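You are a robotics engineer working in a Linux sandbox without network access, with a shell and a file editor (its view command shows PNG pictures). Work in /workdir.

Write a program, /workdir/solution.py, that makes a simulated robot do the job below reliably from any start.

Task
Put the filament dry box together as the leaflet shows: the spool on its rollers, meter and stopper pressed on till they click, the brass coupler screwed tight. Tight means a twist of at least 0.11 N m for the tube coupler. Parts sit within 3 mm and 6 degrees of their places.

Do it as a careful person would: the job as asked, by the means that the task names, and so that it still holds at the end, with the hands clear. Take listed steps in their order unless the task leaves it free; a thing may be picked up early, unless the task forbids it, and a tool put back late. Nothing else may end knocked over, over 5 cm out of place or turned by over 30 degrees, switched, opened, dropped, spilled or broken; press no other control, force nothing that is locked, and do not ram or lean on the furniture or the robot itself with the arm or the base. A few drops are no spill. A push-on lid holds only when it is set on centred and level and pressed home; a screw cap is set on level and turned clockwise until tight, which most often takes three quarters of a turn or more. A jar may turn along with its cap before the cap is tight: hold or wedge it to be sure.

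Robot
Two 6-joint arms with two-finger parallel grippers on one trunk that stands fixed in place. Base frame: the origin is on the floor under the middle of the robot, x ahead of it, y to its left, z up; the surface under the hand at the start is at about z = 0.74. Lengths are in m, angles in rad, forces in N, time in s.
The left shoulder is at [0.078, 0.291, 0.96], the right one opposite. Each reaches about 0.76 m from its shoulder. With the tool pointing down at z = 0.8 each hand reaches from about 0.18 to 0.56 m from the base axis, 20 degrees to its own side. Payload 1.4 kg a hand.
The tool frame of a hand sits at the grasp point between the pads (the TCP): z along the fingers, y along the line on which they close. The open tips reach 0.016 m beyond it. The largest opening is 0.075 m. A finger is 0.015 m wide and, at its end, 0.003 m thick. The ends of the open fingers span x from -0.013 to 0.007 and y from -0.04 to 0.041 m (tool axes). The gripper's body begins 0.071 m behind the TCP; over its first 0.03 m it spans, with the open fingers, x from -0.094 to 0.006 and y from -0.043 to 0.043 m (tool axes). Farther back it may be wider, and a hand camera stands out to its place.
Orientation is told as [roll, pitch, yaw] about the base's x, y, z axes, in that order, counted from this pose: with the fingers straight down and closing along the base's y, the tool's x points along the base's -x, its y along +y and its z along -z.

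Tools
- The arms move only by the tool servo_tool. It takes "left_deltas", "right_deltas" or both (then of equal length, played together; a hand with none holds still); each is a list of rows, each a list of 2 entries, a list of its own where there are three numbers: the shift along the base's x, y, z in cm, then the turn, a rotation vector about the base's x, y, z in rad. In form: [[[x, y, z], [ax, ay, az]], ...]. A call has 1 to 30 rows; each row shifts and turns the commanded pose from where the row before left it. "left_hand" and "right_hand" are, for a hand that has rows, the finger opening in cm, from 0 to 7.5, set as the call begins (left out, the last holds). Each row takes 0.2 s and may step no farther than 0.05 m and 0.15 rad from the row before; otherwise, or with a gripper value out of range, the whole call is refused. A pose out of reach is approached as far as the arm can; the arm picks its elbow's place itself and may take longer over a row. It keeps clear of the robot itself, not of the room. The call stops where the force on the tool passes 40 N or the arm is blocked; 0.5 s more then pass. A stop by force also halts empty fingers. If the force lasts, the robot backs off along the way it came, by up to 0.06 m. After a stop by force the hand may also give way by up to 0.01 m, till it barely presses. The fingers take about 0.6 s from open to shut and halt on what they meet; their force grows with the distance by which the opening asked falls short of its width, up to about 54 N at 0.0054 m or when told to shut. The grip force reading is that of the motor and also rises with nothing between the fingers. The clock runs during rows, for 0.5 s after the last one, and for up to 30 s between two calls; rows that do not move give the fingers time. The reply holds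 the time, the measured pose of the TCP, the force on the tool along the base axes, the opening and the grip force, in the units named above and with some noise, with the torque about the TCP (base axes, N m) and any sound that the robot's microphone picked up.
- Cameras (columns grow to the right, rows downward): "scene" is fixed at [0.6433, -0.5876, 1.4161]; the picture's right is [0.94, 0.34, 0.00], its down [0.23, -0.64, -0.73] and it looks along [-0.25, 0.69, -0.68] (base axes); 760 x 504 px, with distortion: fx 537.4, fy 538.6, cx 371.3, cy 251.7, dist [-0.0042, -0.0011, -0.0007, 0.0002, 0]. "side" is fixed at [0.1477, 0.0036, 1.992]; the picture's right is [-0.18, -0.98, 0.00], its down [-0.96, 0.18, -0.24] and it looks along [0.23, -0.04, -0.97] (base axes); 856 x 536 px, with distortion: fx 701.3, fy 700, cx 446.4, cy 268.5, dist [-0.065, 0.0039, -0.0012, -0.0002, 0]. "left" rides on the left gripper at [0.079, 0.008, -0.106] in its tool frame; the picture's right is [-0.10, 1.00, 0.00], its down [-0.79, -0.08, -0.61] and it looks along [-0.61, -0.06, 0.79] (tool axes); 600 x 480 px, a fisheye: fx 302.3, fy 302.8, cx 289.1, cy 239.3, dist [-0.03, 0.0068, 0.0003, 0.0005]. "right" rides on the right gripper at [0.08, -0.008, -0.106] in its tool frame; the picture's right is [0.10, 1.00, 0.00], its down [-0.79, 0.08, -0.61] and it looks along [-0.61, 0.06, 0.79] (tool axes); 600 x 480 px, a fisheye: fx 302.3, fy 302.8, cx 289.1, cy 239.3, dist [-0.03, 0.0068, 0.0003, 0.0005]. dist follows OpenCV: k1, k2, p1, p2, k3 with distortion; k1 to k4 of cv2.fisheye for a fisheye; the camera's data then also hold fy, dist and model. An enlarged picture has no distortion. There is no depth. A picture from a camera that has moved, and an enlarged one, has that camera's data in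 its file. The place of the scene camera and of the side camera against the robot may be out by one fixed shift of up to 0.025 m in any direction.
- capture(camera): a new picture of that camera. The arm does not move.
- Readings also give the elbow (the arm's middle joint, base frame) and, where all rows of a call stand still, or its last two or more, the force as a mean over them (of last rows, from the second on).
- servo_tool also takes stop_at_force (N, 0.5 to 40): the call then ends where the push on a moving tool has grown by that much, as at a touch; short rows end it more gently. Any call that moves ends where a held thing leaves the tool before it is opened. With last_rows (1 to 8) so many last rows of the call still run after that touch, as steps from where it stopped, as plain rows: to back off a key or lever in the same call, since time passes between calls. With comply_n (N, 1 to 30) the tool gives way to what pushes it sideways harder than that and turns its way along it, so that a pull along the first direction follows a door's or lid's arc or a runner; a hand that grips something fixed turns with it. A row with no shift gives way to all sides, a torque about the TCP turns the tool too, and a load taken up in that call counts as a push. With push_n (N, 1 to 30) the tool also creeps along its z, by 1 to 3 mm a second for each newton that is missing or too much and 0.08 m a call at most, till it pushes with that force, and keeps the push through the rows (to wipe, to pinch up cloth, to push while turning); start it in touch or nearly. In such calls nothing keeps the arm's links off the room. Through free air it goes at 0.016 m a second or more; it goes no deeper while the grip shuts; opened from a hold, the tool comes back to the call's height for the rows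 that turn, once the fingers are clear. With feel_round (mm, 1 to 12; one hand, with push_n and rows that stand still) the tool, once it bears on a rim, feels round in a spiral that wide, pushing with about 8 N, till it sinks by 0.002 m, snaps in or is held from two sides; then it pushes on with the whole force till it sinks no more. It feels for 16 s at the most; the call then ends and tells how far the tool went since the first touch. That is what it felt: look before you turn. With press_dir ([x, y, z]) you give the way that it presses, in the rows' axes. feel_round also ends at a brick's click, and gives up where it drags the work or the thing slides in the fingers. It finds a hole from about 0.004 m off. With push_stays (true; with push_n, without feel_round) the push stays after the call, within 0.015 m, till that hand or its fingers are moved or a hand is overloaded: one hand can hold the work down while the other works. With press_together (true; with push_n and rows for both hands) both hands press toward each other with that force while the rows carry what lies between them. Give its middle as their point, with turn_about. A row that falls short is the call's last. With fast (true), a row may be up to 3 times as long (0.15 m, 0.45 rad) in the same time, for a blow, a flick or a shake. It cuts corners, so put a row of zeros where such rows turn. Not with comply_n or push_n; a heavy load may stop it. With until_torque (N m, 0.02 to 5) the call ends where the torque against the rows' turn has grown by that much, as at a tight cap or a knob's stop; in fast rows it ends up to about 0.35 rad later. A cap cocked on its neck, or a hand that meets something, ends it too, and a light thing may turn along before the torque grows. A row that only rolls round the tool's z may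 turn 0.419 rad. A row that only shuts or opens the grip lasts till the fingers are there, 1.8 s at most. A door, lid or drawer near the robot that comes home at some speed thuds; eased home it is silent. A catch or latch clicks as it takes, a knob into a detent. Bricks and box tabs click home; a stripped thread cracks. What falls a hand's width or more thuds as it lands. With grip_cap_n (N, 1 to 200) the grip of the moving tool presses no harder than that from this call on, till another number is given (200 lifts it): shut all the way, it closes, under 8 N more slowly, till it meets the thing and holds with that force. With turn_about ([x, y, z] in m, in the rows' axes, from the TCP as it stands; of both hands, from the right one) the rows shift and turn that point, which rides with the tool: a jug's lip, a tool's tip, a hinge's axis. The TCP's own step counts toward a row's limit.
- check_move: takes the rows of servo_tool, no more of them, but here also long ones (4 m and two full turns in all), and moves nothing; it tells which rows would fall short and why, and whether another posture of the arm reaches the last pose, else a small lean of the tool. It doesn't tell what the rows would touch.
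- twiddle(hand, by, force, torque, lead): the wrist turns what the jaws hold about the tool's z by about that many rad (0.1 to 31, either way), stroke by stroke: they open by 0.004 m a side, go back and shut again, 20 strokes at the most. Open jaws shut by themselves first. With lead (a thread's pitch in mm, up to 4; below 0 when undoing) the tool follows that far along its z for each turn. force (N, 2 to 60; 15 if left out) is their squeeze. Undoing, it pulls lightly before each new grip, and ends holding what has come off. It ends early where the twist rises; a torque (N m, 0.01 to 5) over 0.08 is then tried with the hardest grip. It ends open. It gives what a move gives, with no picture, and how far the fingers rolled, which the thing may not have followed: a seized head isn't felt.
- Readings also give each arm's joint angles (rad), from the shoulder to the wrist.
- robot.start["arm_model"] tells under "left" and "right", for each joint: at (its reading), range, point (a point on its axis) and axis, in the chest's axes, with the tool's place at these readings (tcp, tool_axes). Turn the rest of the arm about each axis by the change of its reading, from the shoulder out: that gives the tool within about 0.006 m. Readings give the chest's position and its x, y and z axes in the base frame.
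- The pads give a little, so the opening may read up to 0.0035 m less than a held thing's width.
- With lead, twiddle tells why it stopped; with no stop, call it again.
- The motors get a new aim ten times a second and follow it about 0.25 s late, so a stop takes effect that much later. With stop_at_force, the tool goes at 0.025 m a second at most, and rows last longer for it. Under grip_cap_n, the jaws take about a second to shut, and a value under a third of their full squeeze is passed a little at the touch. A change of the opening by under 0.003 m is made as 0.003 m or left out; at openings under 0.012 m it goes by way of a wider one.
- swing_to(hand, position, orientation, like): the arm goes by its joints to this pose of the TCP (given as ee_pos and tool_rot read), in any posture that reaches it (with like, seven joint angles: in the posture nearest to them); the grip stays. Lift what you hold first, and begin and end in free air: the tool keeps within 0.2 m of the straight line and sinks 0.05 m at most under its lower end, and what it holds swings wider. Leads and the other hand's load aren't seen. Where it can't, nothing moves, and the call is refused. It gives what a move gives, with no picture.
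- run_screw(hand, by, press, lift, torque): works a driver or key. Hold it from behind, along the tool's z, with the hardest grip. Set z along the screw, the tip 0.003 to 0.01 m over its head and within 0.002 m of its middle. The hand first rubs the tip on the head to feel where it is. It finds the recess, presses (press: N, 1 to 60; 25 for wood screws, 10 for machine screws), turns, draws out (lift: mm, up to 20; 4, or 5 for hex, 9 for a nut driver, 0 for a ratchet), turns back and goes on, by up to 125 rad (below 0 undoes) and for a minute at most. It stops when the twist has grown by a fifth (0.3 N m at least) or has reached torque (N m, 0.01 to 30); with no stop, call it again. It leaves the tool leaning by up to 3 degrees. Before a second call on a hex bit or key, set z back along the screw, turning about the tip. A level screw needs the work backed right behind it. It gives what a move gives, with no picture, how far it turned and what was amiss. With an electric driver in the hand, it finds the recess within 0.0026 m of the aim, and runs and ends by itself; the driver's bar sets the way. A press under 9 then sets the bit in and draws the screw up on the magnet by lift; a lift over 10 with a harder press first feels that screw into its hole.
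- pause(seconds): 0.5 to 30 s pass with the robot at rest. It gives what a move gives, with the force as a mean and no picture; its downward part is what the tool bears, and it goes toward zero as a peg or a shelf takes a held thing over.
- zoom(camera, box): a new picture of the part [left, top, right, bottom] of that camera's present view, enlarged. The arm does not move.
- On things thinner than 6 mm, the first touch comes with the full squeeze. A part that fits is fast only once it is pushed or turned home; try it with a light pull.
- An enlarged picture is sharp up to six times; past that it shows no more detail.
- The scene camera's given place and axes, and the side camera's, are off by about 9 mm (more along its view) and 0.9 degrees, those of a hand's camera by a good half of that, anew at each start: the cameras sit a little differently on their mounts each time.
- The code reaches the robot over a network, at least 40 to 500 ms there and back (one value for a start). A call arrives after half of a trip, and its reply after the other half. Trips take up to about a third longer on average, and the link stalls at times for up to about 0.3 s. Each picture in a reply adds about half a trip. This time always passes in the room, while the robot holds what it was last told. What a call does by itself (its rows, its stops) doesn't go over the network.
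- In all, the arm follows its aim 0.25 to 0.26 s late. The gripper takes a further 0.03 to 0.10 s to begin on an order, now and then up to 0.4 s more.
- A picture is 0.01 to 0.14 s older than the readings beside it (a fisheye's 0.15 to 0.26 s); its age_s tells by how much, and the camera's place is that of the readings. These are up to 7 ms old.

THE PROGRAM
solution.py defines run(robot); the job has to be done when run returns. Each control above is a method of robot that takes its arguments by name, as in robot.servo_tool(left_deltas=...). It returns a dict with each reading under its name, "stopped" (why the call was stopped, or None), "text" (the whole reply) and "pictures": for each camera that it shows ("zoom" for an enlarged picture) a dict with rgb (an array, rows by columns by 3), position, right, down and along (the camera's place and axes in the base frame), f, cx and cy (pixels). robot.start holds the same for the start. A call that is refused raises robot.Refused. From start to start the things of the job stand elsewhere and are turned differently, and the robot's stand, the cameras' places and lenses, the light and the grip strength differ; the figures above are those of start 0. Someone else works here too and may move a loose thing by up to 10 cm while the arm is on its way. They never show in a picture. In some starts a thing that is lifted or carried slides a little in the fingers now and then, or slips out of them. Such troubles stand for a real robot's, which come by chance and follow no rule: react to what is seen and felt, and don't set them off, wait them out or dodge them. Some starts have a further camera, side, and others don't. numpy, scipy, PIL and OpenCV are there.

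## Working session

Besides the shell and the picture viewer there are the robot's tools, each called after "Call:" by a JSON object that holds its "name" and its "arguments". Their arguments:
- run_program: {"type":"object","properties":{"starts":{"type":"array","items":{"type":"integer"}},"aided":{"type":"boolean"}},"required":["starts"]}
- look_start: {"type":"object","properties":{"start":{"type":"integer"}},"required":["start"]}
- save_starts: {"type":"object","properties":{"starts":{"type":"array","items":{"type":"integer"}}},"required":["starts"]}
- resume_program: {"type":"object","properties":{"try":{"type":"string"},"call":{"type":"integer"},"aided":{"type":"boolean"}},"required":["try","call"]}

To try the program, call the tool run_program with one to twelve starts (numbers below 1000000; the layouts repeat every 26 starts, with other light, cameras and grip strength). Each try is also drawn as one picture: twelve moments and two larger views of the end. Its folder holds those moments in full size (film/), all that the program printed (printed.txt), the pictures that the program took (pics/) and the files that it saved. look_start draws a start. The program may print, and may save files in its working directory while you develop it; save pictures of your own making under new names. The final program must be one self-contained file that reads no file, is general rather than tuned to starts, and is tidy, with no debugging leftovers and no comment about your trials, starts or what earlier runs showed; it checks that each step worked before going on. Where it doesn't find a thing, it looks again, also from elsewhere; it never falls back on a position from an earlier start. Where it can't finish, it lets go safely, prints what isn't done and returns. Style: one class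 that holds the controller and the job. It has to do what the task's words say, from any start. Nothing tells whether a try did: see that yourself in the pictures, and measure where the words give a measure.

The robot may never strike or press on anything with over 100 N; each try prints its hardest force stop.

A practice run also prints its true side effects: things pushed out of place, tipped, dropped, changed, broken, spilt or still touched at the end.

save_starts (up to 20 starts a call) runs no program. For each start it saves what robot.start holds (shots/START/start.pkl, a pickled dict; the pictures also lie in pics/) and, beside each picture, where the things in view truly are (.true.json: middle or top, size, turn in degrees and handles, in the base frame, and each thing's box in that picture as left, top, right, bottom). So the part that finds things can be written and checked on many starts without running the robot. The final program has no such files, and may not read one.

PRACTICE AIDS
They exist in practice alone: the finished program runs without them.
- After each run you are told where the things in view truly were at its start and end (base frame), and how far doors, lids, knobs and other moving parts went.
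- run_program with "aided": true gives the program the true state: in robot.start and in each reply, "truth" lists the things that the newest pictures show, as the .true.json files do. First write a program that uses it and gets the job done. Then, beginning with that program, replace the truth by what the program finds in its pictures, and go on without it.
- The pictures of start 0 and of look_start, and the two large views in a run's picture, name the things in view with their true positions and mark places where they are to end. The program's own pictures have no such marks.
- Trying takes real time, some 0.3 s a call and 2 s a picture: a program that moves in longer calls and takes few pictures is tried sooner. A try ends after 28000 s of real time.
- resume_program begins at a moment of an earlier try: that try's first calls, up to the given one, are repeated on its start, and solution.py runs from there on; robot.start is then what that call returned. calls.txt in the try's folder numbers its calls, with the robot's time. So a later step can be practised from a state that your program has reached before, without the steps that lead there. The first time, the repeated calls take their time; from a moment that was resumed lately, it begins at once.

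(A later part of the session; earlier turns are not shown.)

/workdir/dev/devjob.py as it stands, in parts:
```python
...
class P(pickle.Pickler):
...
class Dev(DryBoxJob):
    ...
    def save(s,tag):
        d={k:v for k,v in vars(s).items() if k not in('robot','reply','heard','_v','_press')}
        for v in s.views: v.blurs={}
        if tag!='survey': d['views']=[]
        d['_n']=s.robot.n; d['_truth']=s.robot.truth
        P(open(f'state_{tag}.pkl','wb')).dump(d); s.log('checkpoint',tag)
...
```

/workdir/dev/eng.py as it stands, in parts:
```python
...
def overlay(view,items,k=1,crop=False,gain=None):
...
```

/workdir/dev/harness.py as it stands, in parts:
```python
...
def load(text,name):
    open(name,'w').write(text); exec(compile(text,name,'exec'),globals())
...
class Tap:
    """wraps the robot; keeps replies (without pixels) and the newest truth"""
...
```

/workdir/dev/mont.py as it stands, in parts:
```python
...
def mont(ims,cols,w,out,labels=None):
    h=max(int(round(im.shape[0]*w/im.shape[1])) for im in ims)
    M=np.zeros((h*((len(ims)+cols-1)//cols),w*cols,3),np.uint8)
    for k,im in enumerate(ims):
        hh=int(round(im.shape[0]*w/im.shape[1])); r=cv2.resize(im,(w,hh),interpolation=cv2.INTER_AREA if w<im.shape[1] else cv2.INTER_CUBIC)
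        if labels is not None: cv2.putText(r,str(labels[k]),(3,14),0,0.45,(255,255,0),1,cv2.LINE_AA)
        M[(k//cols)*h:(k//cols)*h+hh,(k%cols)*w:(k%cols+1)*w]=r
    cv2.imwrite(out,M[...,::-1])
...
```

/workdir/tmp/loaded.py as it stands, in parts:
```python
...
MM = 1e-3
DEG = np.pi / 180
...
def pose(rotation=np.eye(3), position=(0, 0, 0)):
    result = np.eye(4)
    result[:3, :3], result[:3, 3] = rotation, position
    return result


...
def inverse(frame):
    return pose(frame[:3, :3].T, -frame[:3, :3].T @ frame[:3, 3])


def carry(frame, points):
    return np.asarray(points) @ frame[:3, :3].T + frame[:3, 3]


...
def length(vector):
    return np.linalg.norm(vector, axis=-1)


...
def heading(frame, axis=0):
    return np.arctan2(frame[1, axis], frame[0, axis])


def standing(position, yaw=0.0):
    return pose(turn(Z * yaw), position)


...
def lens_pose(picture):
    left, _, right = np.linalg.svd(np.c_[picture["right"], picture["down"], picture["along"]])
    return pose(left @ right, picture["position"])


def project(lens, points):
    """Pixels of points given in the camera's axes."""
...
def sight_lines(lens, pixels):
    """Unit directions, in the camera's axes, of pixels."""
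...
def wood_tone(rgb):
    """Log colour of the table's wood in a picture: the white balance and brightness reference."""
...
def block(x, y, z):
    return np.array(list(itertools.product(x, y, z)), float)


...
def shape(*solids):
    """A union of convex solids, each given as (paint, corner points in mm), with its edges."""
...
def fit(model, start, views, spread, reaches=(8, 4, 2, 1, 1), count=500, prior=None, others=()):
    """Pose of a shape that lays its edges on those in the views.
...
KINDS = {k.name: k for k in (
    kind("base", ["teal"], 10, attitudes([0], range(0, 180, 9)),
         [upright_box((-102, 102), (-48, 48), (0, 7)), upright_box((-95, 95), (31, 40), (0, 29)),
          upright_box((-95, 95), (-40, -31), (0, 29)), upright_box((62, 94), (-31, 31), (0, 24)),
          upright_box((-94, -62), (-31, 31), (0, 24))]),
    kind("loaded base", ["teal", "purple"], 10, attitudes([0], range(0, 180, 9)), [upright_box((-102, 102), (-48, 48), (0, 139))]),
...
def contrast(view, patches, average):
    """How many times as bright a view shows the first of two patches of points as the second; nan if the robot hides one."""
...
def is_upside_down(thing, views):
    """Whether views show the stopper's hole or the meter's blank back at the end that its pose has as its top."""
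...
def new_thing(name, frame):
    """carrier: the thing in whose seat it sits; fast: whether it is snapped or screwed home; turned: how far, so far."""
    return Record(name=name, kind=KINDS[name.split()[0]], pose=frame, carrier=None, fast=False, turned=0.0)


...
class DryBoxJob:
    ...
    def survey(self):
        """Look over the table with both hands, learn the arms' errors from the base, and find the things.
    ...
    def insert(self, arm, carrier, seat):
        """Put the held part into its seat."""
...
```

View /workdir/tmp/m.png

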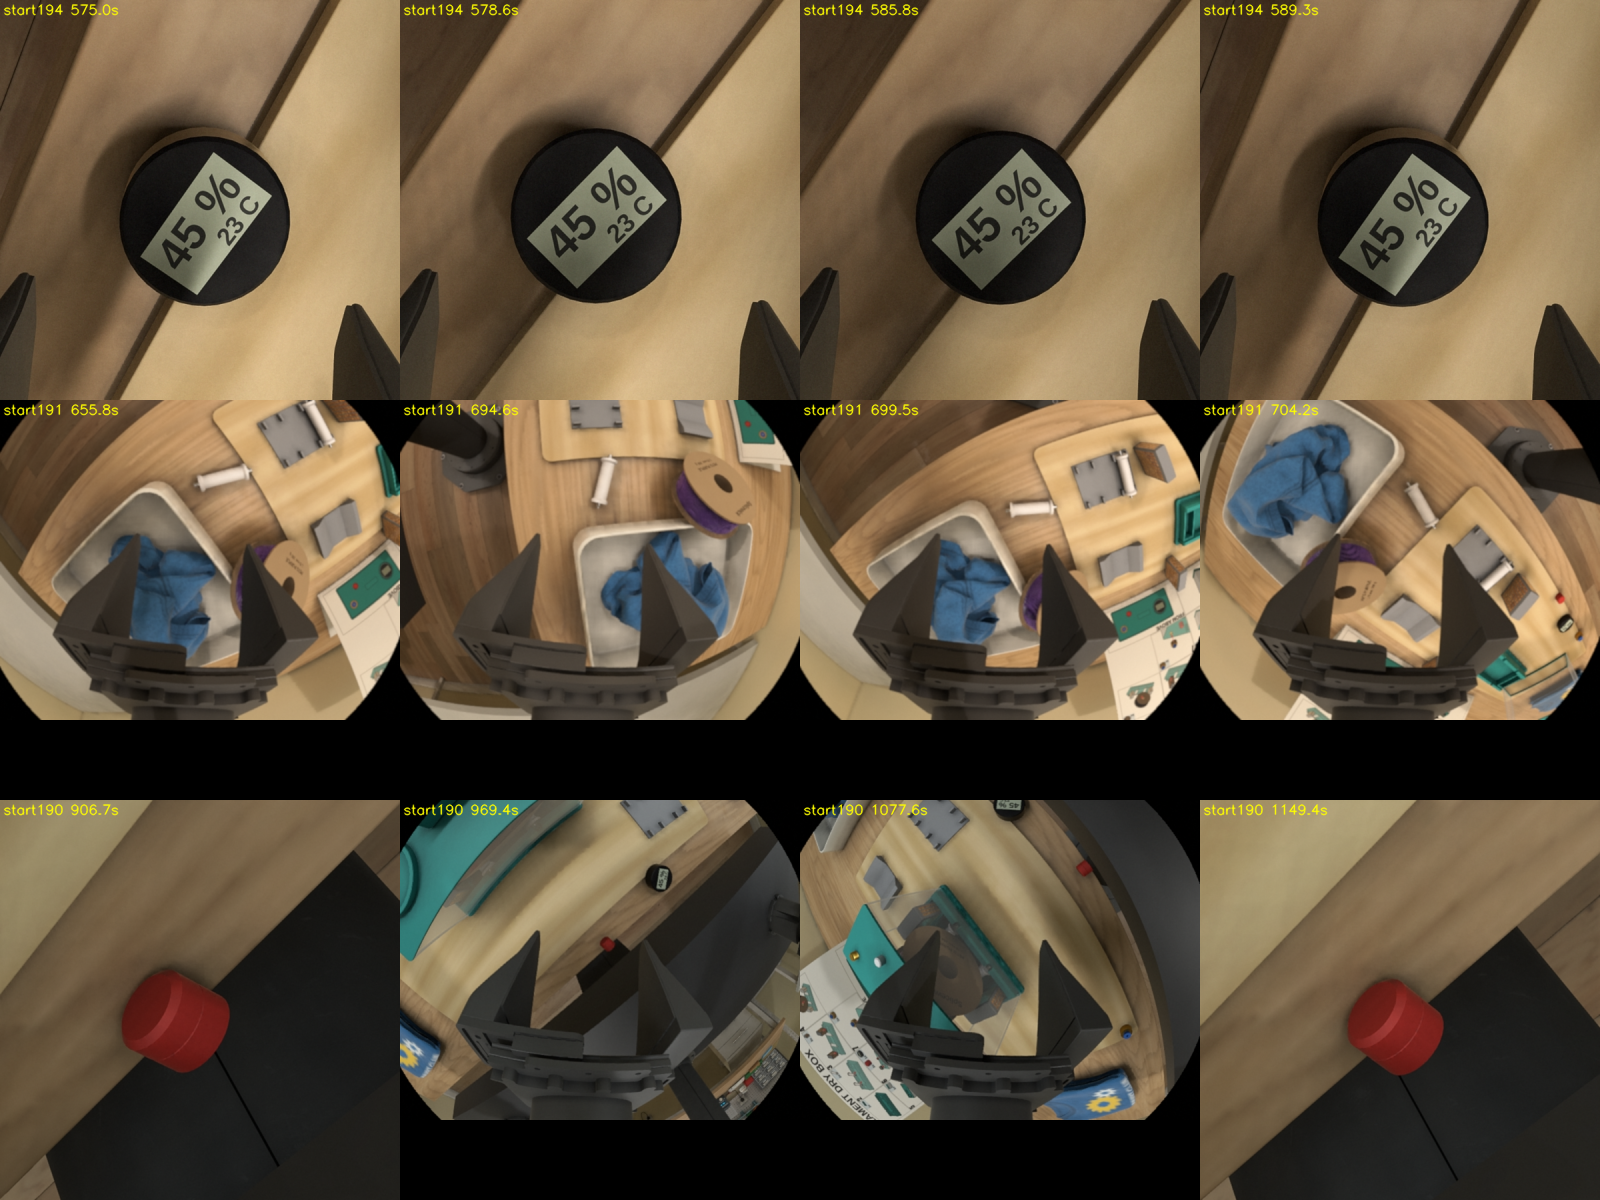

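```bash
cd /workdir; sed -n 1,215p src/g_control.py; grep -n "BODY" -A6 src/d_arms.py | head -50
```

```text
# ---------------------------------------------------------------- the robot and its job

OPEN = 0.075
STRIDE = np.array([0.07, 0.07, 0.08, 0.1, 0.1, 0.13])      # joint travel in one row
PADDING = 0.015                                            # clearance kept on the way
STANDOFF = 0.045                                           # from here the fingers come straight in on a part
LIFT = 0.03                                                # a part is raised this far before it is carried off
SPARE = 0.02                                               # the fingers open this much wider than a part
STROKE = 22                                                # steps of ten degrees in a full stroke of the wrist
ATTEMPTS = 14                                              # for each part
HARD_TO_TURN = 2.5                                         # cost of screwing that is worth turning the hood round for
DETOUR = 2.0                                               # cost of putting a part down on its way
OFF_LEVEL = 0.005                                          # how far a level thing may seem to lean
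ASTRAY = (0.019, 0.09)                                     # a hand that stays so far from its aim has met something
OFF_GRIP = 0.005                                           # fingers that stay so far from their place on a part aren't shut
ASKEW = 8 * DEG                                            # a part that is put aside this much off its stand rights itself
FAR_SWIVELS = (0.35, -0.35, 0.7, -0.7, 1.05, -1.05)        # a part that isn't found in the fingers is looked for at these angles
HOVER = 0.003                                              # a part is last lined up this far over the rim of its seat
HANDY = list(itertools.product([0.36], (-0.15, 0, 0.15)))                      # near these places parts are put aside
ALL_OVER = list(itertools.product((0.28, 0.42), np.arange(-0.4, 0.3, 0.1)))    # and near these if that is of no use


class Trouble(Exception):
    """A step that can't be done as things stand."""


class Bump(Trouble):
    """A touch where none was expected."""


class NoWay(Trouble):
    """A place that an arm can't get to."""


class Limit(Bump, NoWay):
    """A move that the robot has cut short by itself."""


def new_thing(name, frame):
    """carrier: the thing in whose seat it sits; fast: whether it is snapped or screwed home; turned: how far, so far."""
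    return Record(name=name, kind=KINDS[name.split()[0]], pose=frame, carrier=None, fast=False, turned=0.0)


def is_home(thing):
    return thing.carrier is not None and (thing.fast or thing.kind.name not in FASTENED)


def is_bound(thing):
    """Whether a part can't have shifted on its carrier."""
    return bool(thing.fast or thing.turned > 0.3)


def is_level(thing):
    return thing.name == "base" or thing.name == "hood" and thing.carrier is not None and thing.pose[2, 2] > np.cos(3 * DEG)


def unseat(thing):
    thing.carrier, thing.fast, thing.turned = None, False, 0.0


def top_of(thing):
    return carry(thing.pose, Z * thing.kind.shape.high[2])


def cheapest(plans):
    return min(plans, key=lambda plan: plan.cost, default=Record(cost=np.inf))


def rides_on(thing, carrier):
    return thing.carrier is not None and (thing.carrier is carrier or rides_on(thing.carrier, carrier))


class DryBoxJob:
    def __init__(self, robot):
        self.robot = robot
        self.random = np.random.default_rng(0)
        self.heard = ""
        self.arms = [self.new_arm(name, side) for name, side in (("left", 1), ("right", -1))]
        self.things, self.lost, self.board = {}, [], None
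        self.unseen = UNSEEN
        self.sightings, self.views = [], []
        self.read(robot.start)

    # ------------------------------------------------------------ moving

    def new_arm(self, name, side):
        start = self.robot.start
        points, picture = start["arm_model"][name]["point"], start["pictures"][name]
        foot = shift(np.add(start["chest position"], [*points[0][:2], points[1][2]]))
        tool = self.reported_tool(start, name)
        mount = inverse(tool) @ lens_pose(picture)
        return Record(name=name, side=side, foot=foot, errors=np.zeros(len(ERROR_SPREAD)), held=None,
                      command=solve_joints(inverse(foot) @ tool), aim=inverse(foot) @ tool, play=FRICTION_LAG.copy(),
                      sense=np.zeros(6), load=0.0, engaged=False, adrift=False, mishaps=[],
                      lens={key: picture[key] for key in ("f", "fy", "cx", "cy", "dist", "model")},
                      size=np.array(picture["rgb"].shape[1::-1]), reported_mount=mount, mount=mount, tones=[])

    @staticmethod
    def reported_tool(reply, name):
        rotation = Rotation.from_euler("xyz", reply[name + "_tool_rot"]).as_matrix() @ np.diag([-1, 1, -1])
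        return pose(rotation, reply[name + "_ee_pos"])

    def read(self, reply):
        self.reply = reply
        self.heard += reply.get("text", "")
        for arm in self.arms:
            arm.reading = solve_joints(inverse(arm.foot) @ self.reported_tool(reply, arm.name))
            arm.joints = arm.reading - BACKLASH * np.tanh((arm.command - arm.reading) / 0.003)
            if arm.held is not None:
                self.shift_to(arm.held, true_tool(arm) @ arm.grasp)
            arm.opening = reply[arm.name + "_opening"]
            arm.force = np.array(reply.get(arm.name + "_mean force", reply[arm.name + "_ft_force"]))
            arm.torque = np.array(reply[arm.name + "_wrist_torque"])

    def send(self, arm, commands, **options):
        """Play joint commands as rows of the servo. It reads them to a tenth of a millimetre, so the rest is carried on."""
        rows, aim = [], arm.aim
        for command, tool in zip(commands, link_frames(np.array(commands))[-1]):
            step = between(aim, tool)
            parts = int(max(length(step[:3]) / 0.048, length(step[3:]) / 0.145)) + 1
            step = np.round(step / parts, 4)
            for _ in range(parts):
                aim = nudged(aim, step)
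                rows.append(([list(step[:3] * 100), list(step[3:])], (command, aim)))
        for k in range(0, len(rows), 30):
            try:
                reply = self.robot.servo_tool(**{arm.name + "_deltas": [row for row, _ in rows[k:k + 30]]}, **options)
            except self.robot.Refused as refusal:
                raise NoWay(f"a move of the {arm.name} arm was refused ({refusal})") from refusal
            arm.command, arm.aim = rows[k:k + 30][-1][1]
            self.read(reply)
            stopped = reply["stopped"] or ("out of reach" if "out of reach" in reply["text"] else "")
            if stopped:
                for each in self.arms:
                    each.adrift = True
                self.regain(arm)
            if arm.held is not None and arm.opening < arm.width - 4 * MM:
                thing, arm.held, arm.load = arm.held, None, 0.0
                raise self.missing(thing, "slipped out of the fingers")
            if stopped:
                arm.engaged = True
                raise (Bump if reply["stopped"] else Limit)(f"the {arm.name} arm was stopped ({stopped})")

    def missing(self, thing, how="is not where it was"):
        """Note that a thing has to be looked for, after what it is bound to; returns the trouble to raise."""
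        self.lost += [thing.carrier] * is_bound(thing) + [thing]
        return Trouble(f"the {thing.name} {how}")

    def regain(self, arm):
        """After a stop the servo's aim is unknown: set it anew to where the arm stands."""
        arm.command, arm.aim, arm.sense, arm.adrift = arm.reading, link_frames(arm.reading)[-1], np.zeros(6), False
        with contextlib.suppress(self.robot.Refused):
            self.read(self.robot.swing_to(hand=arm.name, position=self.reply[arm.name + "_ee_pos"],
                                          orientation=self.reply[arm.name + "_tool_rot"],
                                          like=self.reply[arm.name + "_joint angles"]))

    @staticmethod
    def give(arm, joints, point, force):
        """How far the joints' aim has to lead them for the tool to exert a force at a point of its frame."""
        return tool_slopes(arm, joints, carry(true_tool(arm, joints), point))[:3].T @ force / STIFFNESS

    def slack(self, arm, joints):
        """The lead of the joints' aim at which they bear the load and their friction is idle."""
        if arm.held is None:
            return np.zeros(6)
        return self.give(arm, joints, carry(arm.grasp, arm.held.kind.shape.centre), Z * arm.load)

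    def drive(self, arm, path, fine=False, free=True, **options):
        """Take the links along a path of joint angles, leading each joint by its friction lag.

        On a fine move a joint that keeps its direction keeps its lag. In free air the lag that is left at the end
        refines what is known of the friction.
        """
        path = np.array(path)
        moving = np.abs(path - arm.joints).max(0) > (1e-4 if fine else 0.002)
        commands, before, lag, earlier = [arm.command], arm.joints, arm.command - arm.joints, arm.sense
        for joints in path:
            arm.sense = np.where(moving & (np.abs(joints - before) > 1e-5), np.sign(joints - before), arm.sense)
            lead = np.where(fine & (arm.sense == earlier), lag, self.slack(arm, joints) + friction_lag(arm, joints))
            commands.append(np.where(moving, joints + lead, commands[-1]))
            before = joints
        self.send(arm, commands[1:] + commands[-1:] * 2, **options)
        astray, strain = (length(between(true_tool(arm), true_tool(arm, aim)).reshape(2, 3)) / ASTRAY
                          for aim in (before, arm.command - self.slack(arm, before)))
        if free and astray.max() > 1 and strain.max() > 0.7:
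            self.regain(arm)
            arm.engaged = True
            raise Bump(f"the {arm.name} hand met something")
        if free and not fine:
            arm.play = arm.play + 0.2 * np.clip(before - arm.joints, -0.01, 0.01) * moving * arm.sense

    def glide(self, arm, goal, pace=0.012, **options):
        """Take the tool to a pose along a straight line, by so many metres a row."""
        start = true_tool(arm)
        step = between(start, goal)
        count = int(max(length(step[:3]), length(step[3:]) * 0.2) / pace) + 1
        path = joints_for(arm, np.array([nudged(start, step * k / count) for k in range(count + 1)]))
        if joint_room(path[1:]).min() < np.clip(joint_room(path[0]), -0.02, 0.005):
            raise NoWay(f"the {arm.name} arm doesn't reach there")
        self.drive(arm, path[1:] - path[0] + arm.joints, **options)

    def settle(self, arm, goal, point=PAD, within=(0.7 * MM, 2 * MM, 0.03), tries=6, fall=Z):
        """Bring a point of the tool to its place at a goal, within a level, a vertical and an angular tolerance.

        The level error is what would be left at the goal's height, going there along fall. Every joint that moves
        adds scatter, the more if it turns back, so only those move that are worth it. Returns whether any did.
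        """
        weigh = np.eye(6)
        weigh[:2, 2] = -fall[:2] / fall[2]
        weigh /= np.repeat(within, [2, 1, 3])[:, None]
        for done in range(tries):
            tool = true_tool(arm)
            error = weigh @ np.r_[carry(goal, point) - carry(tool, point), between(tool, goal)[3:]]
124:BODY_MARGIN = 0.009     # what the robot keeps between an arm and its body
125-FOREARM_BALLS = np.array([(-0.06, 0, 0.1), (-0.06, 0, 0.17), (-0.06, 0, 0.245)])
126-WRIST_BALLS = np.array([(0, 0, 0.04), (-0.06, 0, 0.074)])
127-
128-
129-def box(frame, half_sizes):
130-    return Record(frame=frame, half=np.array(half_sizes, float), round=False)
--
148:BODY = [upright_box((-100, 160), (-420, 420), (790, 855)), upright_drum(45, (850, 1600), (-30, 0)),
149-        *[upright_drum(65, (850, 1050), (60, y)) for y in (-300, 300)],
150-        *[upright_box((-100, 80), (y - 105, y + 105), (850, 878)) for y in (-300, 300)]]
151-
152-
153-def placed(solids, frame):
154-    return [Record(frame=frame @ solid.frame, half=solid.half, round=solid.round) for solid in solids]
--
213:    return np.minimum(gaps(arm.errors, solids), gaps(0 * arm.errors, [*BODY, shoulder]) - BODY_MARGIN)
214-
215-
216-def strides(start, end, size):
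217-    """Evenly spaced joint angles from just after start to end, no joint moving by more than size at a time."""
218-    count = max(1, int(np.ceil(np.abs(end - start).max() / size)))
219-    return start + (end - start) * (np.arange(1, count + 1) / count)[:, None]
```

```bash
cd /workdir; sed -n 215,368p src/g_control.py; cat bak/sol_dev.py; cat dev/devjob.py | head -80; sed -n 120,219p src/d_arms.py; ls runs/053_start194/pics | tail -6; cat runs/053_start194/pics/$(ls runs/053_start194/pics | grep json | tail -1); ls runs | grep -E "start(8|34|60|112|138|164|12|38|116|142|168)$" | tail -8
```

```text
            error = weigh @ np.r_[carry(goal, point) - carry(tool, point), between(tool, goal)[3:]]
            slopes = weigh @ tool_slopes(arm, arm.joints, carry(tool, point))
            options = []
            for chosen in itertools.product((0, 1), repeat=6):
                used = slopes * chosen
                step = np.linalg.solve(used.T @ used + np.eye(6) * 400, used.T @ error)
                scatter = np.where(step * arm.sense > 0, 0.0012, 0.0028) * length(used.T)
                options.append((length(np.r_[error - used @ step, scatter]), step))
            step = min(options, key=lambda option: option[0])[1]
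            if length(error) < 1 or not step.any():
                return done > 0
            self.drive(arm, [arm.joints + step], fine=True)
        return True

    def relax(self, arm):
        """Take the strain out of an arm that touches something."""
        arm.sense = np.zeros(6)
        self.send(arm, [arm.joints + self.slack(arm, arm.joints)] * 2)

    def grip(self, arm, opening, **options):
        self.send(arm, [arm.command], **{arm.name + "_hand": min(opening, OPEN) * 100}, **options)

    def obstacles(self, *excepted):
        """The room that the furniture, the board and the things take up, but for some and for what the hands carry."""
        solids = FURNITURE + (placed(self.board.kind.solids, self.board.pose) if self.board else [])
        held = [arm.held for arm in self.arms if arm.held is not None]
        for thing in self.things.values():
            if all(thing is not other for other in [*excepted, *held]) and not any(rides_on(thing, other) for other in held):
                solids = solids + placed(thing.kind.solids, thing.pose)
        return solids

    def balls_of(self, arm, opening=None):
        """The hand and what it holds, as balls in the tool frame."""
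        balls = hand_balls(arm.opening if opening is None else opening)
        if arm.held is None:
            return balls
        load = arm.held.kind.balls
        return np.r_[balls, np.c_[carry(arm.grasp, load[:, :3]), load[:, 3]]]

    def route(self, arm, goal, balls):
        """Joint waypoints of a short clear way to a goal; a part is carried low and level.

        The arm may start or end where a lost thing was or may be, but that excuses nothing near the known things.
        """
        def clear(origins, targets):
            path = origins[:, None] + (targets - origins)[:, None] * np.linspace(0, 1, 15)[1:, None]
            gone = [np.abs(path - end).max(-1) for end in (start, goal)]
            free = np.ones(len(path), bool)
            for group, gaps in zip(groups, ends):
                needed = np.minimum(padding, np.minimum(gaps[0] + 0.06 * gone[0], gaps[1] + 0.06 * gone[1]) - MM)
                free &= (arm_clearance(arm, path.reshape(-1, 6), balls, group).reshape(needed.shape) >= needed).all(1)
            return free

        def passable(way):
            marks = np.concatenate([way[:1]] + [strides(a, b, 0.5) for a, b in zip(way, way[1:])])
            return clear(marks[:-1], marks[1:]).all()

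        def cost(way):
            rows = (np.abs(np.diff(way, axis=0)) / STRIDE).max(1).sum() + len(way)
            if arm.held is None:
                return rows
            tools = true_tool(arm, np.r_[way, np.add(way[1:], way[:-1]) / 2])
            tilt = length(tools[:, None, 2, :3] - tools[[0, len(way) - 1], 2, :3]).min(1).max()
            return rows + 100 * tools[:, 2, 3].max() + 400 * arm.held.kind.size * tilt

        if joint_room(goal) < 0:
            raise NoWay(f"the {arm.name} arm doesn't reach there")
        start, solids = arm.joints, self.obstacles() + self.unseen
        groups = list(filter(None, [self.obstacles(*self.lost), self.unseen, *(placed(each.kind.solids, each.pose) for each in self.lost)]))
        ends = [arm_clearance(arm, np.array([start, goal]), balls, group) for group in groups]
        for padding in (PADDING, PADDING, 0.7 * PADDING, 0.7 * PADDING):
            if passable([start, goal]):
                return [goal]
            first, last = (self.raised_from(arm, end, balls, solids, clear) for end in (start, goal))
            ways = sorted([[start, a, goal] for a in (*first, *last)] + [[start, a, b, goal] for a in first for b in last], key=cost)
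            for way in ways[:40] + ways[40::len(ways) // 120 + 1]:
                if passable(way):
                    return way[1:]
        raise NoWay(f"no clear way for the {arm.name} arm")

    def raised_from(self, arm, end, balls, solids, clear):
        """Postures above a posture that can be reached from it in one clear move."""
        tool = true_tool(arm, end)
        heights = self.random.uniform(0.01, max(0.05, 1.12 - tool[2, 3]), 300)
        steps = self.random.normal(size=(300, 6)) * heights[:, None] * [0.35, 0.35, 0, 1, 1, 1] + heights[:, None] * np.r_[Z, 0, 0, 0]
        steps[::2, 3:5] *= 0.2
        joints = joints_for(arm, np.array([nudged(tool, step) for step in steps]))
        joints = joints[joint_room(joints) > 0.06][:80]
        joints = joints[arm_clearance(arm, joints, balls, solids) > PADDING][:30]
        return joints[clear(np.tile(end, (len(joints), 1)), joints)] if len(joints) else joints

    def travel(self, arm, goal, opening=None):
        """Go to a posture by a clear way, easing in and out of each leg."""
        if arm.adrift:
            self.regain(arm)
        way = [arm.joints] + self.route(arm, goal, self.balls_of(arm, max(arm.opening, opening or 0)))
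        path = []
        for start, end in zip(way, way[1:]):
            count = int(1.3 * (np.abs(end - start) / STRIDE).max()) + 2
            shares = np.arange(1, count + 1) / count
            path += list(start + (end - start) * (shares - 0.6 * np.sin(2 * np.pi * shares) / (2 * np.pi))[:, None])
        self.drive(arm, path, **({} if opening is None else {arm.name + "_hand": opening * 100}))

    def park(self, arm):
        tool = standing([0.25, 0.5 * arm.side, 0.985], arm.side * 45 * DEG) @ spin(Y * np.pi)
        goal = joints_for(arm, tool)
        if np.abs(goal - arm.joints).max() > 0.15:
            self.travel(arm, goal)

    def nearest_first(self, frame):
        return sorted(self.arms, key=lambda arm: -arm.side * frame[1, 3])

    def choose(self, arm):
        """Make room for one arm to work."""
        self.park(self.arms[arm is self.arms[0]])

    # ------------------------------------------------------------ looking

    def picture(self, arm, box=None):
        """A view from a hand's camera, whole or enlarged."""
        reply = self.robot.capture(camera=arm.name) if box is None else self.robot.zoom(camera=arm.name, box=box)
        picture = reply["pictures"][arm.name if box is None else "zoom"]
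        tone = wood_tone(picture["rgb"]) if box is None or not arm.tones else None
        if tone is not None and self.board is None:
            arm.tones.append(tone)
        lens = arm.lens if box is None else {key: picture[key] for key in ("f", "cx", "cy")}
        return self.posed(Record(rgb=picture["rgb"], lens=lens, arm=arm, joints=arm.joints, opening=arm.opening))

    @staticmethod
    def posed(view):
        """The view with its camera's pose and colour balance as they are known by now."""
        tool = true_tool(view.arm, view.joints)
        view.pose, view.blurs, view.open = tool @ view.arm.mount, {}, None
        view.blockers = [(fingers_shape(round(view.opening, 3)), tool), (PALM, tool), (STAND, np.eye(4))]
        view.tone = np.median(view.arm.tones or [np.full(3, 5.1)], 0).astype(np.float32)
        return view

    def look_at(self, arm, point, radius):
        """An enlarged view of the ball around a point."""
        local = carry(inverse(true_tool(arm) @ arm.mount), point)
        half = np.clip(arm.lens["f"] * np.arcsin(min(1, radius / length(local))), 50, 200)
        middle = np.clip(project(arm.lens, local), half, arm.size - half)
        return self.picture(arm, [int(value) for value in np.r_[middle - half, middle + half]])

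    def sight_fingers(self, arm, views):
        """Find how the camera really sits on the hand from pictures of the open fingers; returns how well they show it."""
        for view in views:
            view.pose, view.blockers = arm.reported_mount, [(PALM, np.eye(4))]
        starts = block((-6, 0, 6), (-6, 0, 6), (-12, 0, 12)) * MM @ arm.reported_mount[:3, :3].T
        found = max((fit(fingers_shape(OPEN), shift(start), views, [0.006] * 6, (8, 5, 3, 2, 1, 0.7), 300, np.eye(4))
                     for start in starts), key=lambda each: each.support)
        found = fit(fingers_shape(OPEN), found.pose, views, [0.006] * 6, (2, 1, 0.7), prior=np.eye(4))
        arm.mount = inverse(found.pose) @ arm.reported_mount
        return found.support
import sys; sys.path.insert(0,'/workdir/dev')
from devjob import *
class X(Dev):
    def survey(s):
        super().survey(); s.save("survey")
    @contextlib.contextmanager
    def trying(s):
        with super().trying():
            try: yield
            except ValueError: traceback.print_exc(file=sys.stdout); raise
def run(robot):
    sys.stdout=open('log.txt','w',buffering=1)
    job=X(Tap(robot))
    try: job.run()
    except Exception: traceback.print_exc(file=sys.stdout)
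    finally: job.robot.save(); job.save('end'); print('CPU',time.process_time(),'RSS',__import__('resource').getrusage(0).ru_maxrss//1024)
"""logging subclass + checkpoints"""
from harness import *
import harness, io
class P(pickle.Pickler):
    def persistent_id(s,o):
        if isinstance(o,Record) and 'voxel' in vars(o): return 'upset' if o is UPSET_METER else o.name
class U(pickle.Unpickler):
    def persistent_load(s,p): return UPSET_METER if p=='upset' else KINDS[p]
def mm(v): return np.round(np.asarray(v)*1000,1)
_fit=harness.fit; LAST=[None]
def fit_logged(*a,**k):
    LAST[0]=_fit(*a,**k); return LAST[0]
harness.fit=fit_logged
_cand=harness.candidates
def cand_logged(kind,views,area,levels,things,*a):
    t0=time.process_time(); r=_cand(kind,views,area,levels,things,*a)
    print('    cand',kind.name,len(levels),'levels',f'{time.process_time()-t0:.0f}s',[(round(c.support*100),round(c.score*100),mm(c.pose[:3,3]).round().astype(int).tolist()) for c in r[:3]]); return r
harness.candidates=cand_logged
class Dev(DryBoxJob):
    verbose=1
    def log(s,*a): print(f'[{s.robot.n} {s.robot.t:.0f}s]',*a)
    def save(s,tag):
        d={k:v for k,v in vars(s).items() if k not in('robot','reply','heard','_v','_press')}
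        for v in s.views: v.blurs={}
        if tag!='survey': d['views']=[]
        d['_n']=s.robot.n; d['_truth']=s.robot.truth
        P(open(f'state_{tag}.pkl','wb')).dump(d); s.log('checkpoint',tag)
    @classmethod
    def resume(cls,tap,path):
        s=cls.__new__(cls); d=U(open(path,'rb')).load(); tap.n=d.pop('_n'); tap.truth={**d.pop('_truth'),**tap.truth}
        vars(s).update(d); s.robot=tap; s.heard=''; s.reply=tap.start
        for t in s.things.values(): t.fast=getattr(t,'fast',False); t.turned=getattr(t,'turned',0.)
        for a in s.arms: a.mishaps=getattr(a,'mishaps',[]); a.adrift=getattr(a,'adrift',False)
        return s
    def shot(s,tag,view,items):
        cv2.imwrite(f'o_{s.robot.n:04d}_{tag}.jpg',overlay(view,items)[...,::-1])
    def refit(s,thing,view,*a,**k):
        p=thing.pose; r=super().refit(thing,view,*a,**k); f=LAST[0]
        s.log('  refit',thing.name,f'sup {f.support:.2f} seen {f.seen:.2f} moved',mm(between(p,f.pose)))
        s.shot(thing.name.replace(' ',''),view,[(thing.kind.shape,f.pose)]); return r
    def best_fit(s,*a):
        LAST[0]=r=super().best_fit(*a); return r
    def sight_fingers(s,arm,views):
        r=super().sight_fingers(arm,views); s.log('  fingers',arm.name,f'{r:.2f}',mm(between(arm.reported_mount,arm.mount))); return r
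    def orient(s,thing,views):
        p=thing.pose; super().orient(thing,views); a=length(between(p,thing.pose)[3:])/DEG
        if a>1: s.log('  ORIENT',thing.name,f'by {a:.0f} now {np.arccos(np.clip(thing.pose[2,2],-1,1))/DEG:.0f}',[t['tilt'] for t in s.robot.truth.get(thing.name,[])])
    def judge(s,arm,thing):
        r=super().judge(arm,thing); m=s.misfit(thing); s.log('  judge',thing.name,r,mm(m[:2]),f'{m[2]/DEG:.1f}deg',thing.fast,f'{thing.turned:.2f}',s.truth_rel(thing.kind.name)); return r
    def best_poke(s,thing):
        r=super().best_poke(thing); s.log('PRESS',thing.name,r.arm.name,f'cost {r.cost:.2f} tilt {np.arccos(-r.poke[2,2])/DEG:.0f}'); return r
    def entered(s,thing):
        r=super().entered(thing); m=s.misfit(thing); s.log('  entered',r,mm(m[:2]),f'{m[2]/DEG:.1f}deg',s.truth_rel(thing.kind.name)); return r
    def inspect(s,parts):
        s.log('INSPECT',[p.name for p in parts]); return super().inspect(parts)
    def close_up(s,*a):
        s._v=super().close_up(*a); return s._v
    def check_hold(s,arm):
        g=arm.grasp; super().check_hold(arm); f=LAST[0]
        s.log('  hold',f'open {arm.opening*1000:.1f} sup {f.support:.2f} seen {f.seen:.2f} moved',mm(between(g,arm.grasp)))
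        s.shot('hold',s._v,[(arm.held.kind.shape,f.pose)])
    def off(s,arm,frame): return mm(arm.held.pose[:3,3]-frame[:3,3])
    def dip(s,arm,carrier,seat):
        super().dip(arm,carrier,seat); s.log('  dip: off',s.off(arm,carrier.pose@seat),'rim',mm(arm.held.kind.rim))
    def bear_down(s,arm):
        s._press=(true_tool(arm),TIPS)
        try: return super().bear_down(arm)
        finally: s._press=None
    _press=None
    def send(s,arm,*a,**k):
        r=super().send(arm,*a,**k)
        if s._press:
            T,p=s._press; N=true_tool(arm); s.log('   press',mm(carry(N,p)-carry(T,p)),mm(between(T,N)[3:]),'F',arm.force,'T',mm(arm.torque),'lead',mm(arm.command-arm.joints).round())
        return r
    def drive(s,arm,*a,**k):
        p=true_tool(arm); r=super().drive(arm,*a,**k)
        if sys._getframe(1).f_code.co_name=='screw': s.log('  stroke',len(a[0]),mm(between(p,true_tool(arm))),'F',arm.force,'T',mm(arm.torque),s.tr())
        return r
    def tr(s):
        T=s.robot.truth; return [(T[n][0]['yaw'],T[n][0]['centre'][2]) for n in('coupler','hood') if n in T]

# ---------------------------------------------------------------- clearance

FAR = 0.03              # clearances beyond this are not told apart
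BODY_MARGIN = 0.009     # what the robot keeps between an arm and its body
FOREARM_BALLS = np.array([(-0.06, 0, 0.1), (-0.06, 0, 0.17), (-0.06, 0, 0.245)])
WRIST_BALLS = np.array([(0, 0, 0.04), (-0.06, 0, 0.074)])


def box(frame, half_sizes):
    return Record(frame=frame, half=np.array(half_sizes, float), round=False)


def drum(frame, radius, half_height):
    return Record(frame=frame, half=np.array([radius, radius, half_height], float), round=True)


def upright_box(x, y, z):
    """A box from three (low, high) pairs in mm."""
    limits = np.array([x, y, z]) * MM
    return box(shift(limits.mean(1)), np.diff(limits)[:, 0] / 2)


def upright_drum(radius, z, centre=(0, 0)):
    return drum(shift(np.array([*centre, np.mean(z)]) * MM), radius * MM, (z[1] - z[0]) / 2 * MM)


# The robot's stand, its mast, and the feet of the arms with their plates.
BODY = [upright_box((-100, 160), (-420, 420), (790, 855)), upright_drum(45, (850, 1600), (-30, 0)),
        *[upright_drum(65, (850, 1050), (60, y)) for y in (-300, 300)],
        *[upright_box((-100, 80), (y - 105, y + 105), (850, 878)) for y in (-300, 300)]]


def placed(solids, frame):
    return [Record(frame=frame @ solid.frame, half=solid.half, round=solid.round) for solid in solids]


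def distance_to(solid, points):
    """Signed distance from points to a box or drum."""
    local = carry(inverse(solid.frame), points)
    if solid.round:
        beyond = np.stack([length(local[..., :2]), np.abs(local[..., 2])], -1) - solid.half[1:]
    else:
        beyond = np.abs(local) - solid.half
    return length(np.maximum(beyond, 0)) + np.minimum(beyond.max(-1), 0)


def clearance(balls, radii, solids):
    """For each set of balls (sets, balls, 3), the least gap to the solids."""
    gaps = np.full(balls.shape[:2], FAR)
    x, y, z = (np.ascontiguousarray(balls[..., k]) for k in range(3))
    for solid in solids:
        centre, extent = solid.frame[:3, 3], np.abs(solid.frame[:3, :3]) @ solid.half + FAR
        near = np.nonzero((np.abs(z - centre[2]) < extent[2] + radii) & (np.abs(x - centre[0]) < extent[0] + radii)
                          & (np.abs(y - centre[1]) < extent[1] + radii))
        gaps[near] = np.minimum(gaps[near], distance_to(solid, balls[near]) - radii[near[1]])
    return gaps.min(1)


def in_sight(eyes, points, solids):
    """Whether the lines from eyes to points pass the solids' bounding boxes."""
    free = np.ones(np.broadcast(eyes, points).shape[:-1], bool)
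    for solid in solids:
        start, end = carry(inverse(solid.frame), eyes), carry(inverse(solid.frame), points)
        planes = np.array([(side * solid.half - start) / (end - start + 1e-9) for side in (-1, 1)])
        free &= np.maximum(planes.min(0).max(-1), 0) > np.minimum(planes.max(0).min(-1), 1)
    return free


def hand_balls(opening):
    """Balls (x, y, z, radius) in the tool frame that fill the hand; the farther from the tips, the more padded."""
    balls = [(90, 0, -132, 30)] + [(x, 0, -122, 14) for x in (0, 20, 40, 60)] + [(-44, 0, z, 38) for z in (-105, -135, -165)]
    balls += [(x, y, -76, 18) for x in (-84, -57, -31, -4) for y in (-40, -13, 13, 40)]
    for z, back, thickness, count in ((14.5, -5.5, 3, 3), (9, -10, 4, 4), (2, -17, 5, 4), (-6, -24, 7, 4), (-16, -34, 10, 4),
                                      (-28, -53, 15, 4), (-40, -78, 21, 5), (-55, -97, 29, 5)):
        radius = thickness / 2
        balls += [(x, side * (opening / 2 / MM + radius), z, radius + max(0, -z) / 20)
                  for x in np.linspace(back + radius, 6.5 - radius, count) for side in (-1, 1)]
    return np.array(balls) * MM


def arm_clearance(arm, joints, balls, solids):
    """Least gap between the solids and an arm whose tool carries the given balls, for a stack of joint angles.

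    The robot keeps clear of its own body and of the other arm's shoulder by its readings, so that is allowed for as well.
    """
    def gaps(errors, solids):
        frames = true_frames(arm, joints, errors)
        centres = np.concatenate([carry_each(frames[-1], balls[:, :3]), carry_each(frames[2], FOREARM_BALLS),
                                  carry_each(frames[3], WRIST_BALLS)], 1)
        return clearance(centres, np.r_[balls[:, 3], [0.05] * 5], solids)

    shoulder = upright_drum(92, (850, 1100), (60, -300 * arm.side))
    return np.minimum(gaps(arm.errors, solids), gaps(0 * arm.errors, [*BODY, shoulder]) - BODY_MARGIN)


def strides(start, end, size):
    """Evenly spaced joint angles from just after start to end, no joint moving by more than size at a time."""
    count = max(1, int(np.ceil(np.abs(end - start).max() / size)))
    return start + (end - start) * (np.arange(1, count + 1) / count)[:, None]
385_zoom.json
385_zoom.png
387_zoom.json
387_zoom.png
390_zoom.json
390_zoom.png
{"position": [0.183, -0.1752, 0.9252], "right": [0.8733, 0.4288, 0.2315], "down": [0.2604, -0.8121, 0.5222], "along": [0.4119, -0.3957, -0.8209], "f": 1120.1, "cx": 291.6, "cy": 597.3, "age_s": 0.227}040_start116
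041_start8
042_start12
045_start138
047_start142
049_start142
051_start164
051_start168
```

```bash
cd /workdir; cat > solution.py <<'E'
import sys; sys.path.insert(0,'/workdir/dev')
from devjob import *
def run(robot):
    sys.stdout=open('log.txt','w',buffering=1)
    job=Dev(Tap(robot))
    try:
        job.survey(); job.save('survey')
    except Exception: traceback.print_exc(file=sys.stdout)
    finally: job.robot.save(); job.save('end')
E
cat > tmp/m194.py <<'E'
import sys,json; sys.path.insert(0,'/workdir/dev')
from views import *
np.set_printoptions(precision=3,suppress=True,linewidth=190)
F=sorted(glob.glob('runs/053_start194/pics/*_zoom.png'),key=lambda f:int(os.path.basename(f).split('_')[0]))[-4:]
k=KINDS['meter']; ims=[]
for f in F:
    j=json.load(open(f[:-3]+'json')); rgb=cv2.imread(f)[...,::-1].copy()
    v=Record(rgb=rgb,lens={x:j[x] for x in('f','cx','cy')},pose=lens_pose(j),blurs={},open=None,blockers=[],tone=wood_tone(cv2.imread(sorted(glob.glob('runs/053_start194/pics/*_right.png'))[3])[...,::-1].copy()).astype(np.float32))
    c=v.pose[:3,3]+v.pose[:3,:3]@sight_lines(v.lens,np.array([[rgb.shape[1]/2,rgb.shape[0]*.53]]))[0]*length(v.pose[:3,3]-[.251,-.218,.753])
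    fits=[fit(k.shape,standing(c,y*DEG),[v],[.01]*3+[.15]*3,(12,8,5,3,2,1,.7),500) for y in range(0,180,20)]
    b=max(fits,key=lambda r:r.explained); P=b.pose
    corner = block(np.linspace(-11, -4, 8), np.linspace(-6, -2.5, 4), (8,)) * MM
    t=new_thing('meter',P)
    print(f[-14:],'sup',round(b.support,2),P[:3,3],P[:3,2],round(heading(P)/DEG),'upside',is_upside_down(t,[v]),'corner',contrast(v, carry(P, [corner, corner * [-1, -1, 1]]), np.mean))
    im=overlay(v,[(k.shape,P)])
    for s,col in((1,(255,0,0)),(-1,(0,0,255))):
        for x,y in project(v.lens,carry(inverse(v.pose)@P,corner*[s,s,1])): cv2.circle(im,(int(x),int(y)),2,col,-1)
    ims.append(im)
mont(ims,4,400,'/workdir/tmp/m.png',['']*4)
E
python3 tmp/m194.py
```

```text
s/383_zoom.png sup 0.72 [ 0.249 -0.211  0.753] [-0.207 -0.027  0.978] 80 upside False corner 0.957381520627344
s/385_zoom.png sup 0.67 [ 0.25  -0.21   0.751] [-0.225 -0.025  0.974] 80 upside False corner 1.1161560502534713
s/387_zoom.png sup 0.72 [ 0.249 -0.211  0.753] [-0.209 -0.03   0.978] 79 upside False corner 0.9467658843732114
s/390_zoom.png sup 0.66 [ 0.25  -0.211  0.751] [-0.226 -0.025  0.974] 80 upside False corner 1.1454607199456643
```

Call:
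{"name": "run_program", "arguments": {"starts": [191,194], "aided": true}}

```text
start 191: the program ran to its end; ended at 117 s after 43 calls; force stops 0; side effects: none; picture: runs/054_start191/film.png
truly, at the start (base frame, m): roller base middle [0.563, 0.04, 0.76], turned -93.0 degrees; spool roller middle [0.434, -0.166, 0.759], turned -90.0 degrees; desiccant cartridge middle [0.655, -0.076, 0.775], turned -87.0 degrees; spool roller middle [0.435, -0.318, 0.75], turned 161.0 degrees; desiccant cartridge middle [0.423, -0.117, 0.775], turned -75.0 degrees; sample spool middle [0.58, -0.335, 0.795], turned -163.0 degrees; clear hood middle [0.52, 0.221, 0.829], turned -10.0 degrees; humidity meter middle [0.381, 0.063, 0.754], turned 11.0 degrees; outlet stopper middle [0.365, -0.018, 0.754], turned 46.0 degrees; tube coupler middle [0.365, 0.158, 0.755], turned 85.0 degrees; blue t-shirt middle [0.538, -0.501, 0.776], its own corners (two of the hem, then the upper outer ends) [[0.514, -0.53, 0.745], [0.525, -0.471, 0.745], [0.509, -0.411, 0.745], [0.584, -0.547, 0.745]], the middle of its top edge [0.552, -0.475, 0.804], 19% lying open; shirt basket middle [0.53, -0.492, 0.77], turned -90.0 degrees; dry box kit board middle [0.51, 0.0, 0.743], turned -90.0 degrees; roller rest middle [0.434, -0.195, 0.752], turned -90.0 degrees; folded blue t-shirt middle [0.505, 0.446, 0.771], turned -89.0 degrees; folded blue t-shirt middle [0.515, 0.45, 0.75], turned -91.0 degrees
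truly, at the end (base frame, m): roller base middle [0.563, 0.04, 0.76], turned -93.0 degrees; spool roller middle [0.434, -0.166, 0.759], turned -90.0 degrees; desiccant cartridge middle [0.655, -0.076, 0.775], turned -87.0 degrees; spool roller middle [0.435, -0.318, 0.75], turned 161.0 degrees; desiccant cartridge middle [0.423, -0.117, 0.775], turned -75.0 degrees; sample spool middle [0.58, -0.335, 0.795], turned -163.0 degrees; clear hood middle [0.52, 0.221, 0.829], turned -10.0 degrees; humidity meter middle [0.381, 0.063, 0.754], turned 11.0 degrees; outlet stopper middle [0.365, -0.018, 0.754], turned 46.0 degrees; tube coupler middle [0.365, 0.158, 0.755], turned 85.0 degrees; folded blue t-shirt middle [0.505, 0.446, 0.771], turned -89.0 degrees; folded blue t-shirt middle [0.515, 0.45, 0.75], turned -91.0 degrees; blue t-shirt middle [0.538, -0.501, 0.776], its own corners (two of the hem, then the upper outer ends) [[0.514, -0.53, 0.745], [0.525, -0.471, 0.745], [0.509, -0.411, 0.745], [0.584, -0.547, 0.745]], the middle of its top edge [0.552, -0.475, 0.804], 19% lying open; shirt basket middle [0.53, -0.492, 0.77], turned -90.0 degrees; roller rest middle [0.434, -0.195, 0.752], turned -90.0 degrees

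start 194: the program ran to its end; ended at 104 s after 41 calls; force stops 0; side effects: none; picture: runs/054_start194/film.png
truly, at the start (base frame, m): roller base middle [0.384, -0.154, 0.76], turned -63.0 degrees; spool roller middle [0.33, -0.308, 0.759], turned -91.0 degrees; desiccant cartridge middle [0.55, -0.089, 0.775], turned 145.0 degrees; spool roller middle [0.385, -0.434, 0.753], turned -19.0 degrees; desiccant cartridge middle [0.27, -0.424, 0.775], turned -129.0 degrees; sample spool middle [0.486, -0.345, 0.809], turned -91.0 degrees; clear hood middle [0.438, 0.061, 0.829], turned -1.0 degrees; humidity meter middle [0.252, -0.218, 0.753], turned 82.0 degrees; outlet stopper middle [0.547, -0.201, 0.754], turned -154.0 degrees; tube coupler middle [0.295, -0.011, 0.755], turned 180.0 degrees; roller rest middle [0.33, -0.337, 0.752], turned -91.0 degrees; dry box kit board middle [0.409, -0.144, 0.743], turned -91.0 degrees; spool cradle middle [0.486, -0.345, 0.753], turned -91.0 degrees; folded blue t-shirt middle [0.405, 0.295, 0.771], turned -89.0 degrees; folded blue t-shirt middle [0.415, 0.3, 0.75], turned -91.0 degrees
truly, at the end (base frame, m): roller base middle [0.384, -0.154, 0.76], turned -63.0 degrees; spool roller middle [0.33, -0.308, 0.759], turned -91.0 degrees; desiccant cartridge middle [0.55, -0.089, 0.775], turned 145.0 degrees; spool roller middle [0.385, -0.434, 0.753], turned -19.0 degrees; desiccant cartridge middle [0.27, -0.424, 0.775], turned -129.0 degrees; sample spool middle [0.486, -0.345, 0.809], turned -91.0 degrees; clear hood middle [0.438, 0.061, 0.829], turned -1.0 degrees; humidity meter middle [0.252, -0.218, 0.753], turned 82.0 degrees; outlet stopper middle [0.547, -0.201, 0.754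], turned -154.0 degrees; tube coupler middle [0.295, -0.011, 0.755], turned 180.0 degrees; roller rest middle [0.33, -0.337, 0.752], turned -91.0 degrees; blue t-shirt middle [0.438, -0.649, 0.777], its own corners (two of the hem, then the upper outer ends) [[0.414, -0.678, 0.745], [0.425, -0.619, 0.745], [0.408, -0.56, 0.745], [0.484, -0.695, 0.745]], the middle of its top edge [0.452, -0.622, 0.804], 19% lying open; shirt basket middle [0.43, -0.64, 0.77], turned -90.0 degrees; folded blue t-shirt middle [0.405, 0.295, 0.771], turned -89.0 degrees; folded blue t-shirt middle [0.415, 0.3, 0.75], turned -91.0 degrees; spool cradle middle [0.486, -0.345, 0.753], turned -91.0 degrees
```

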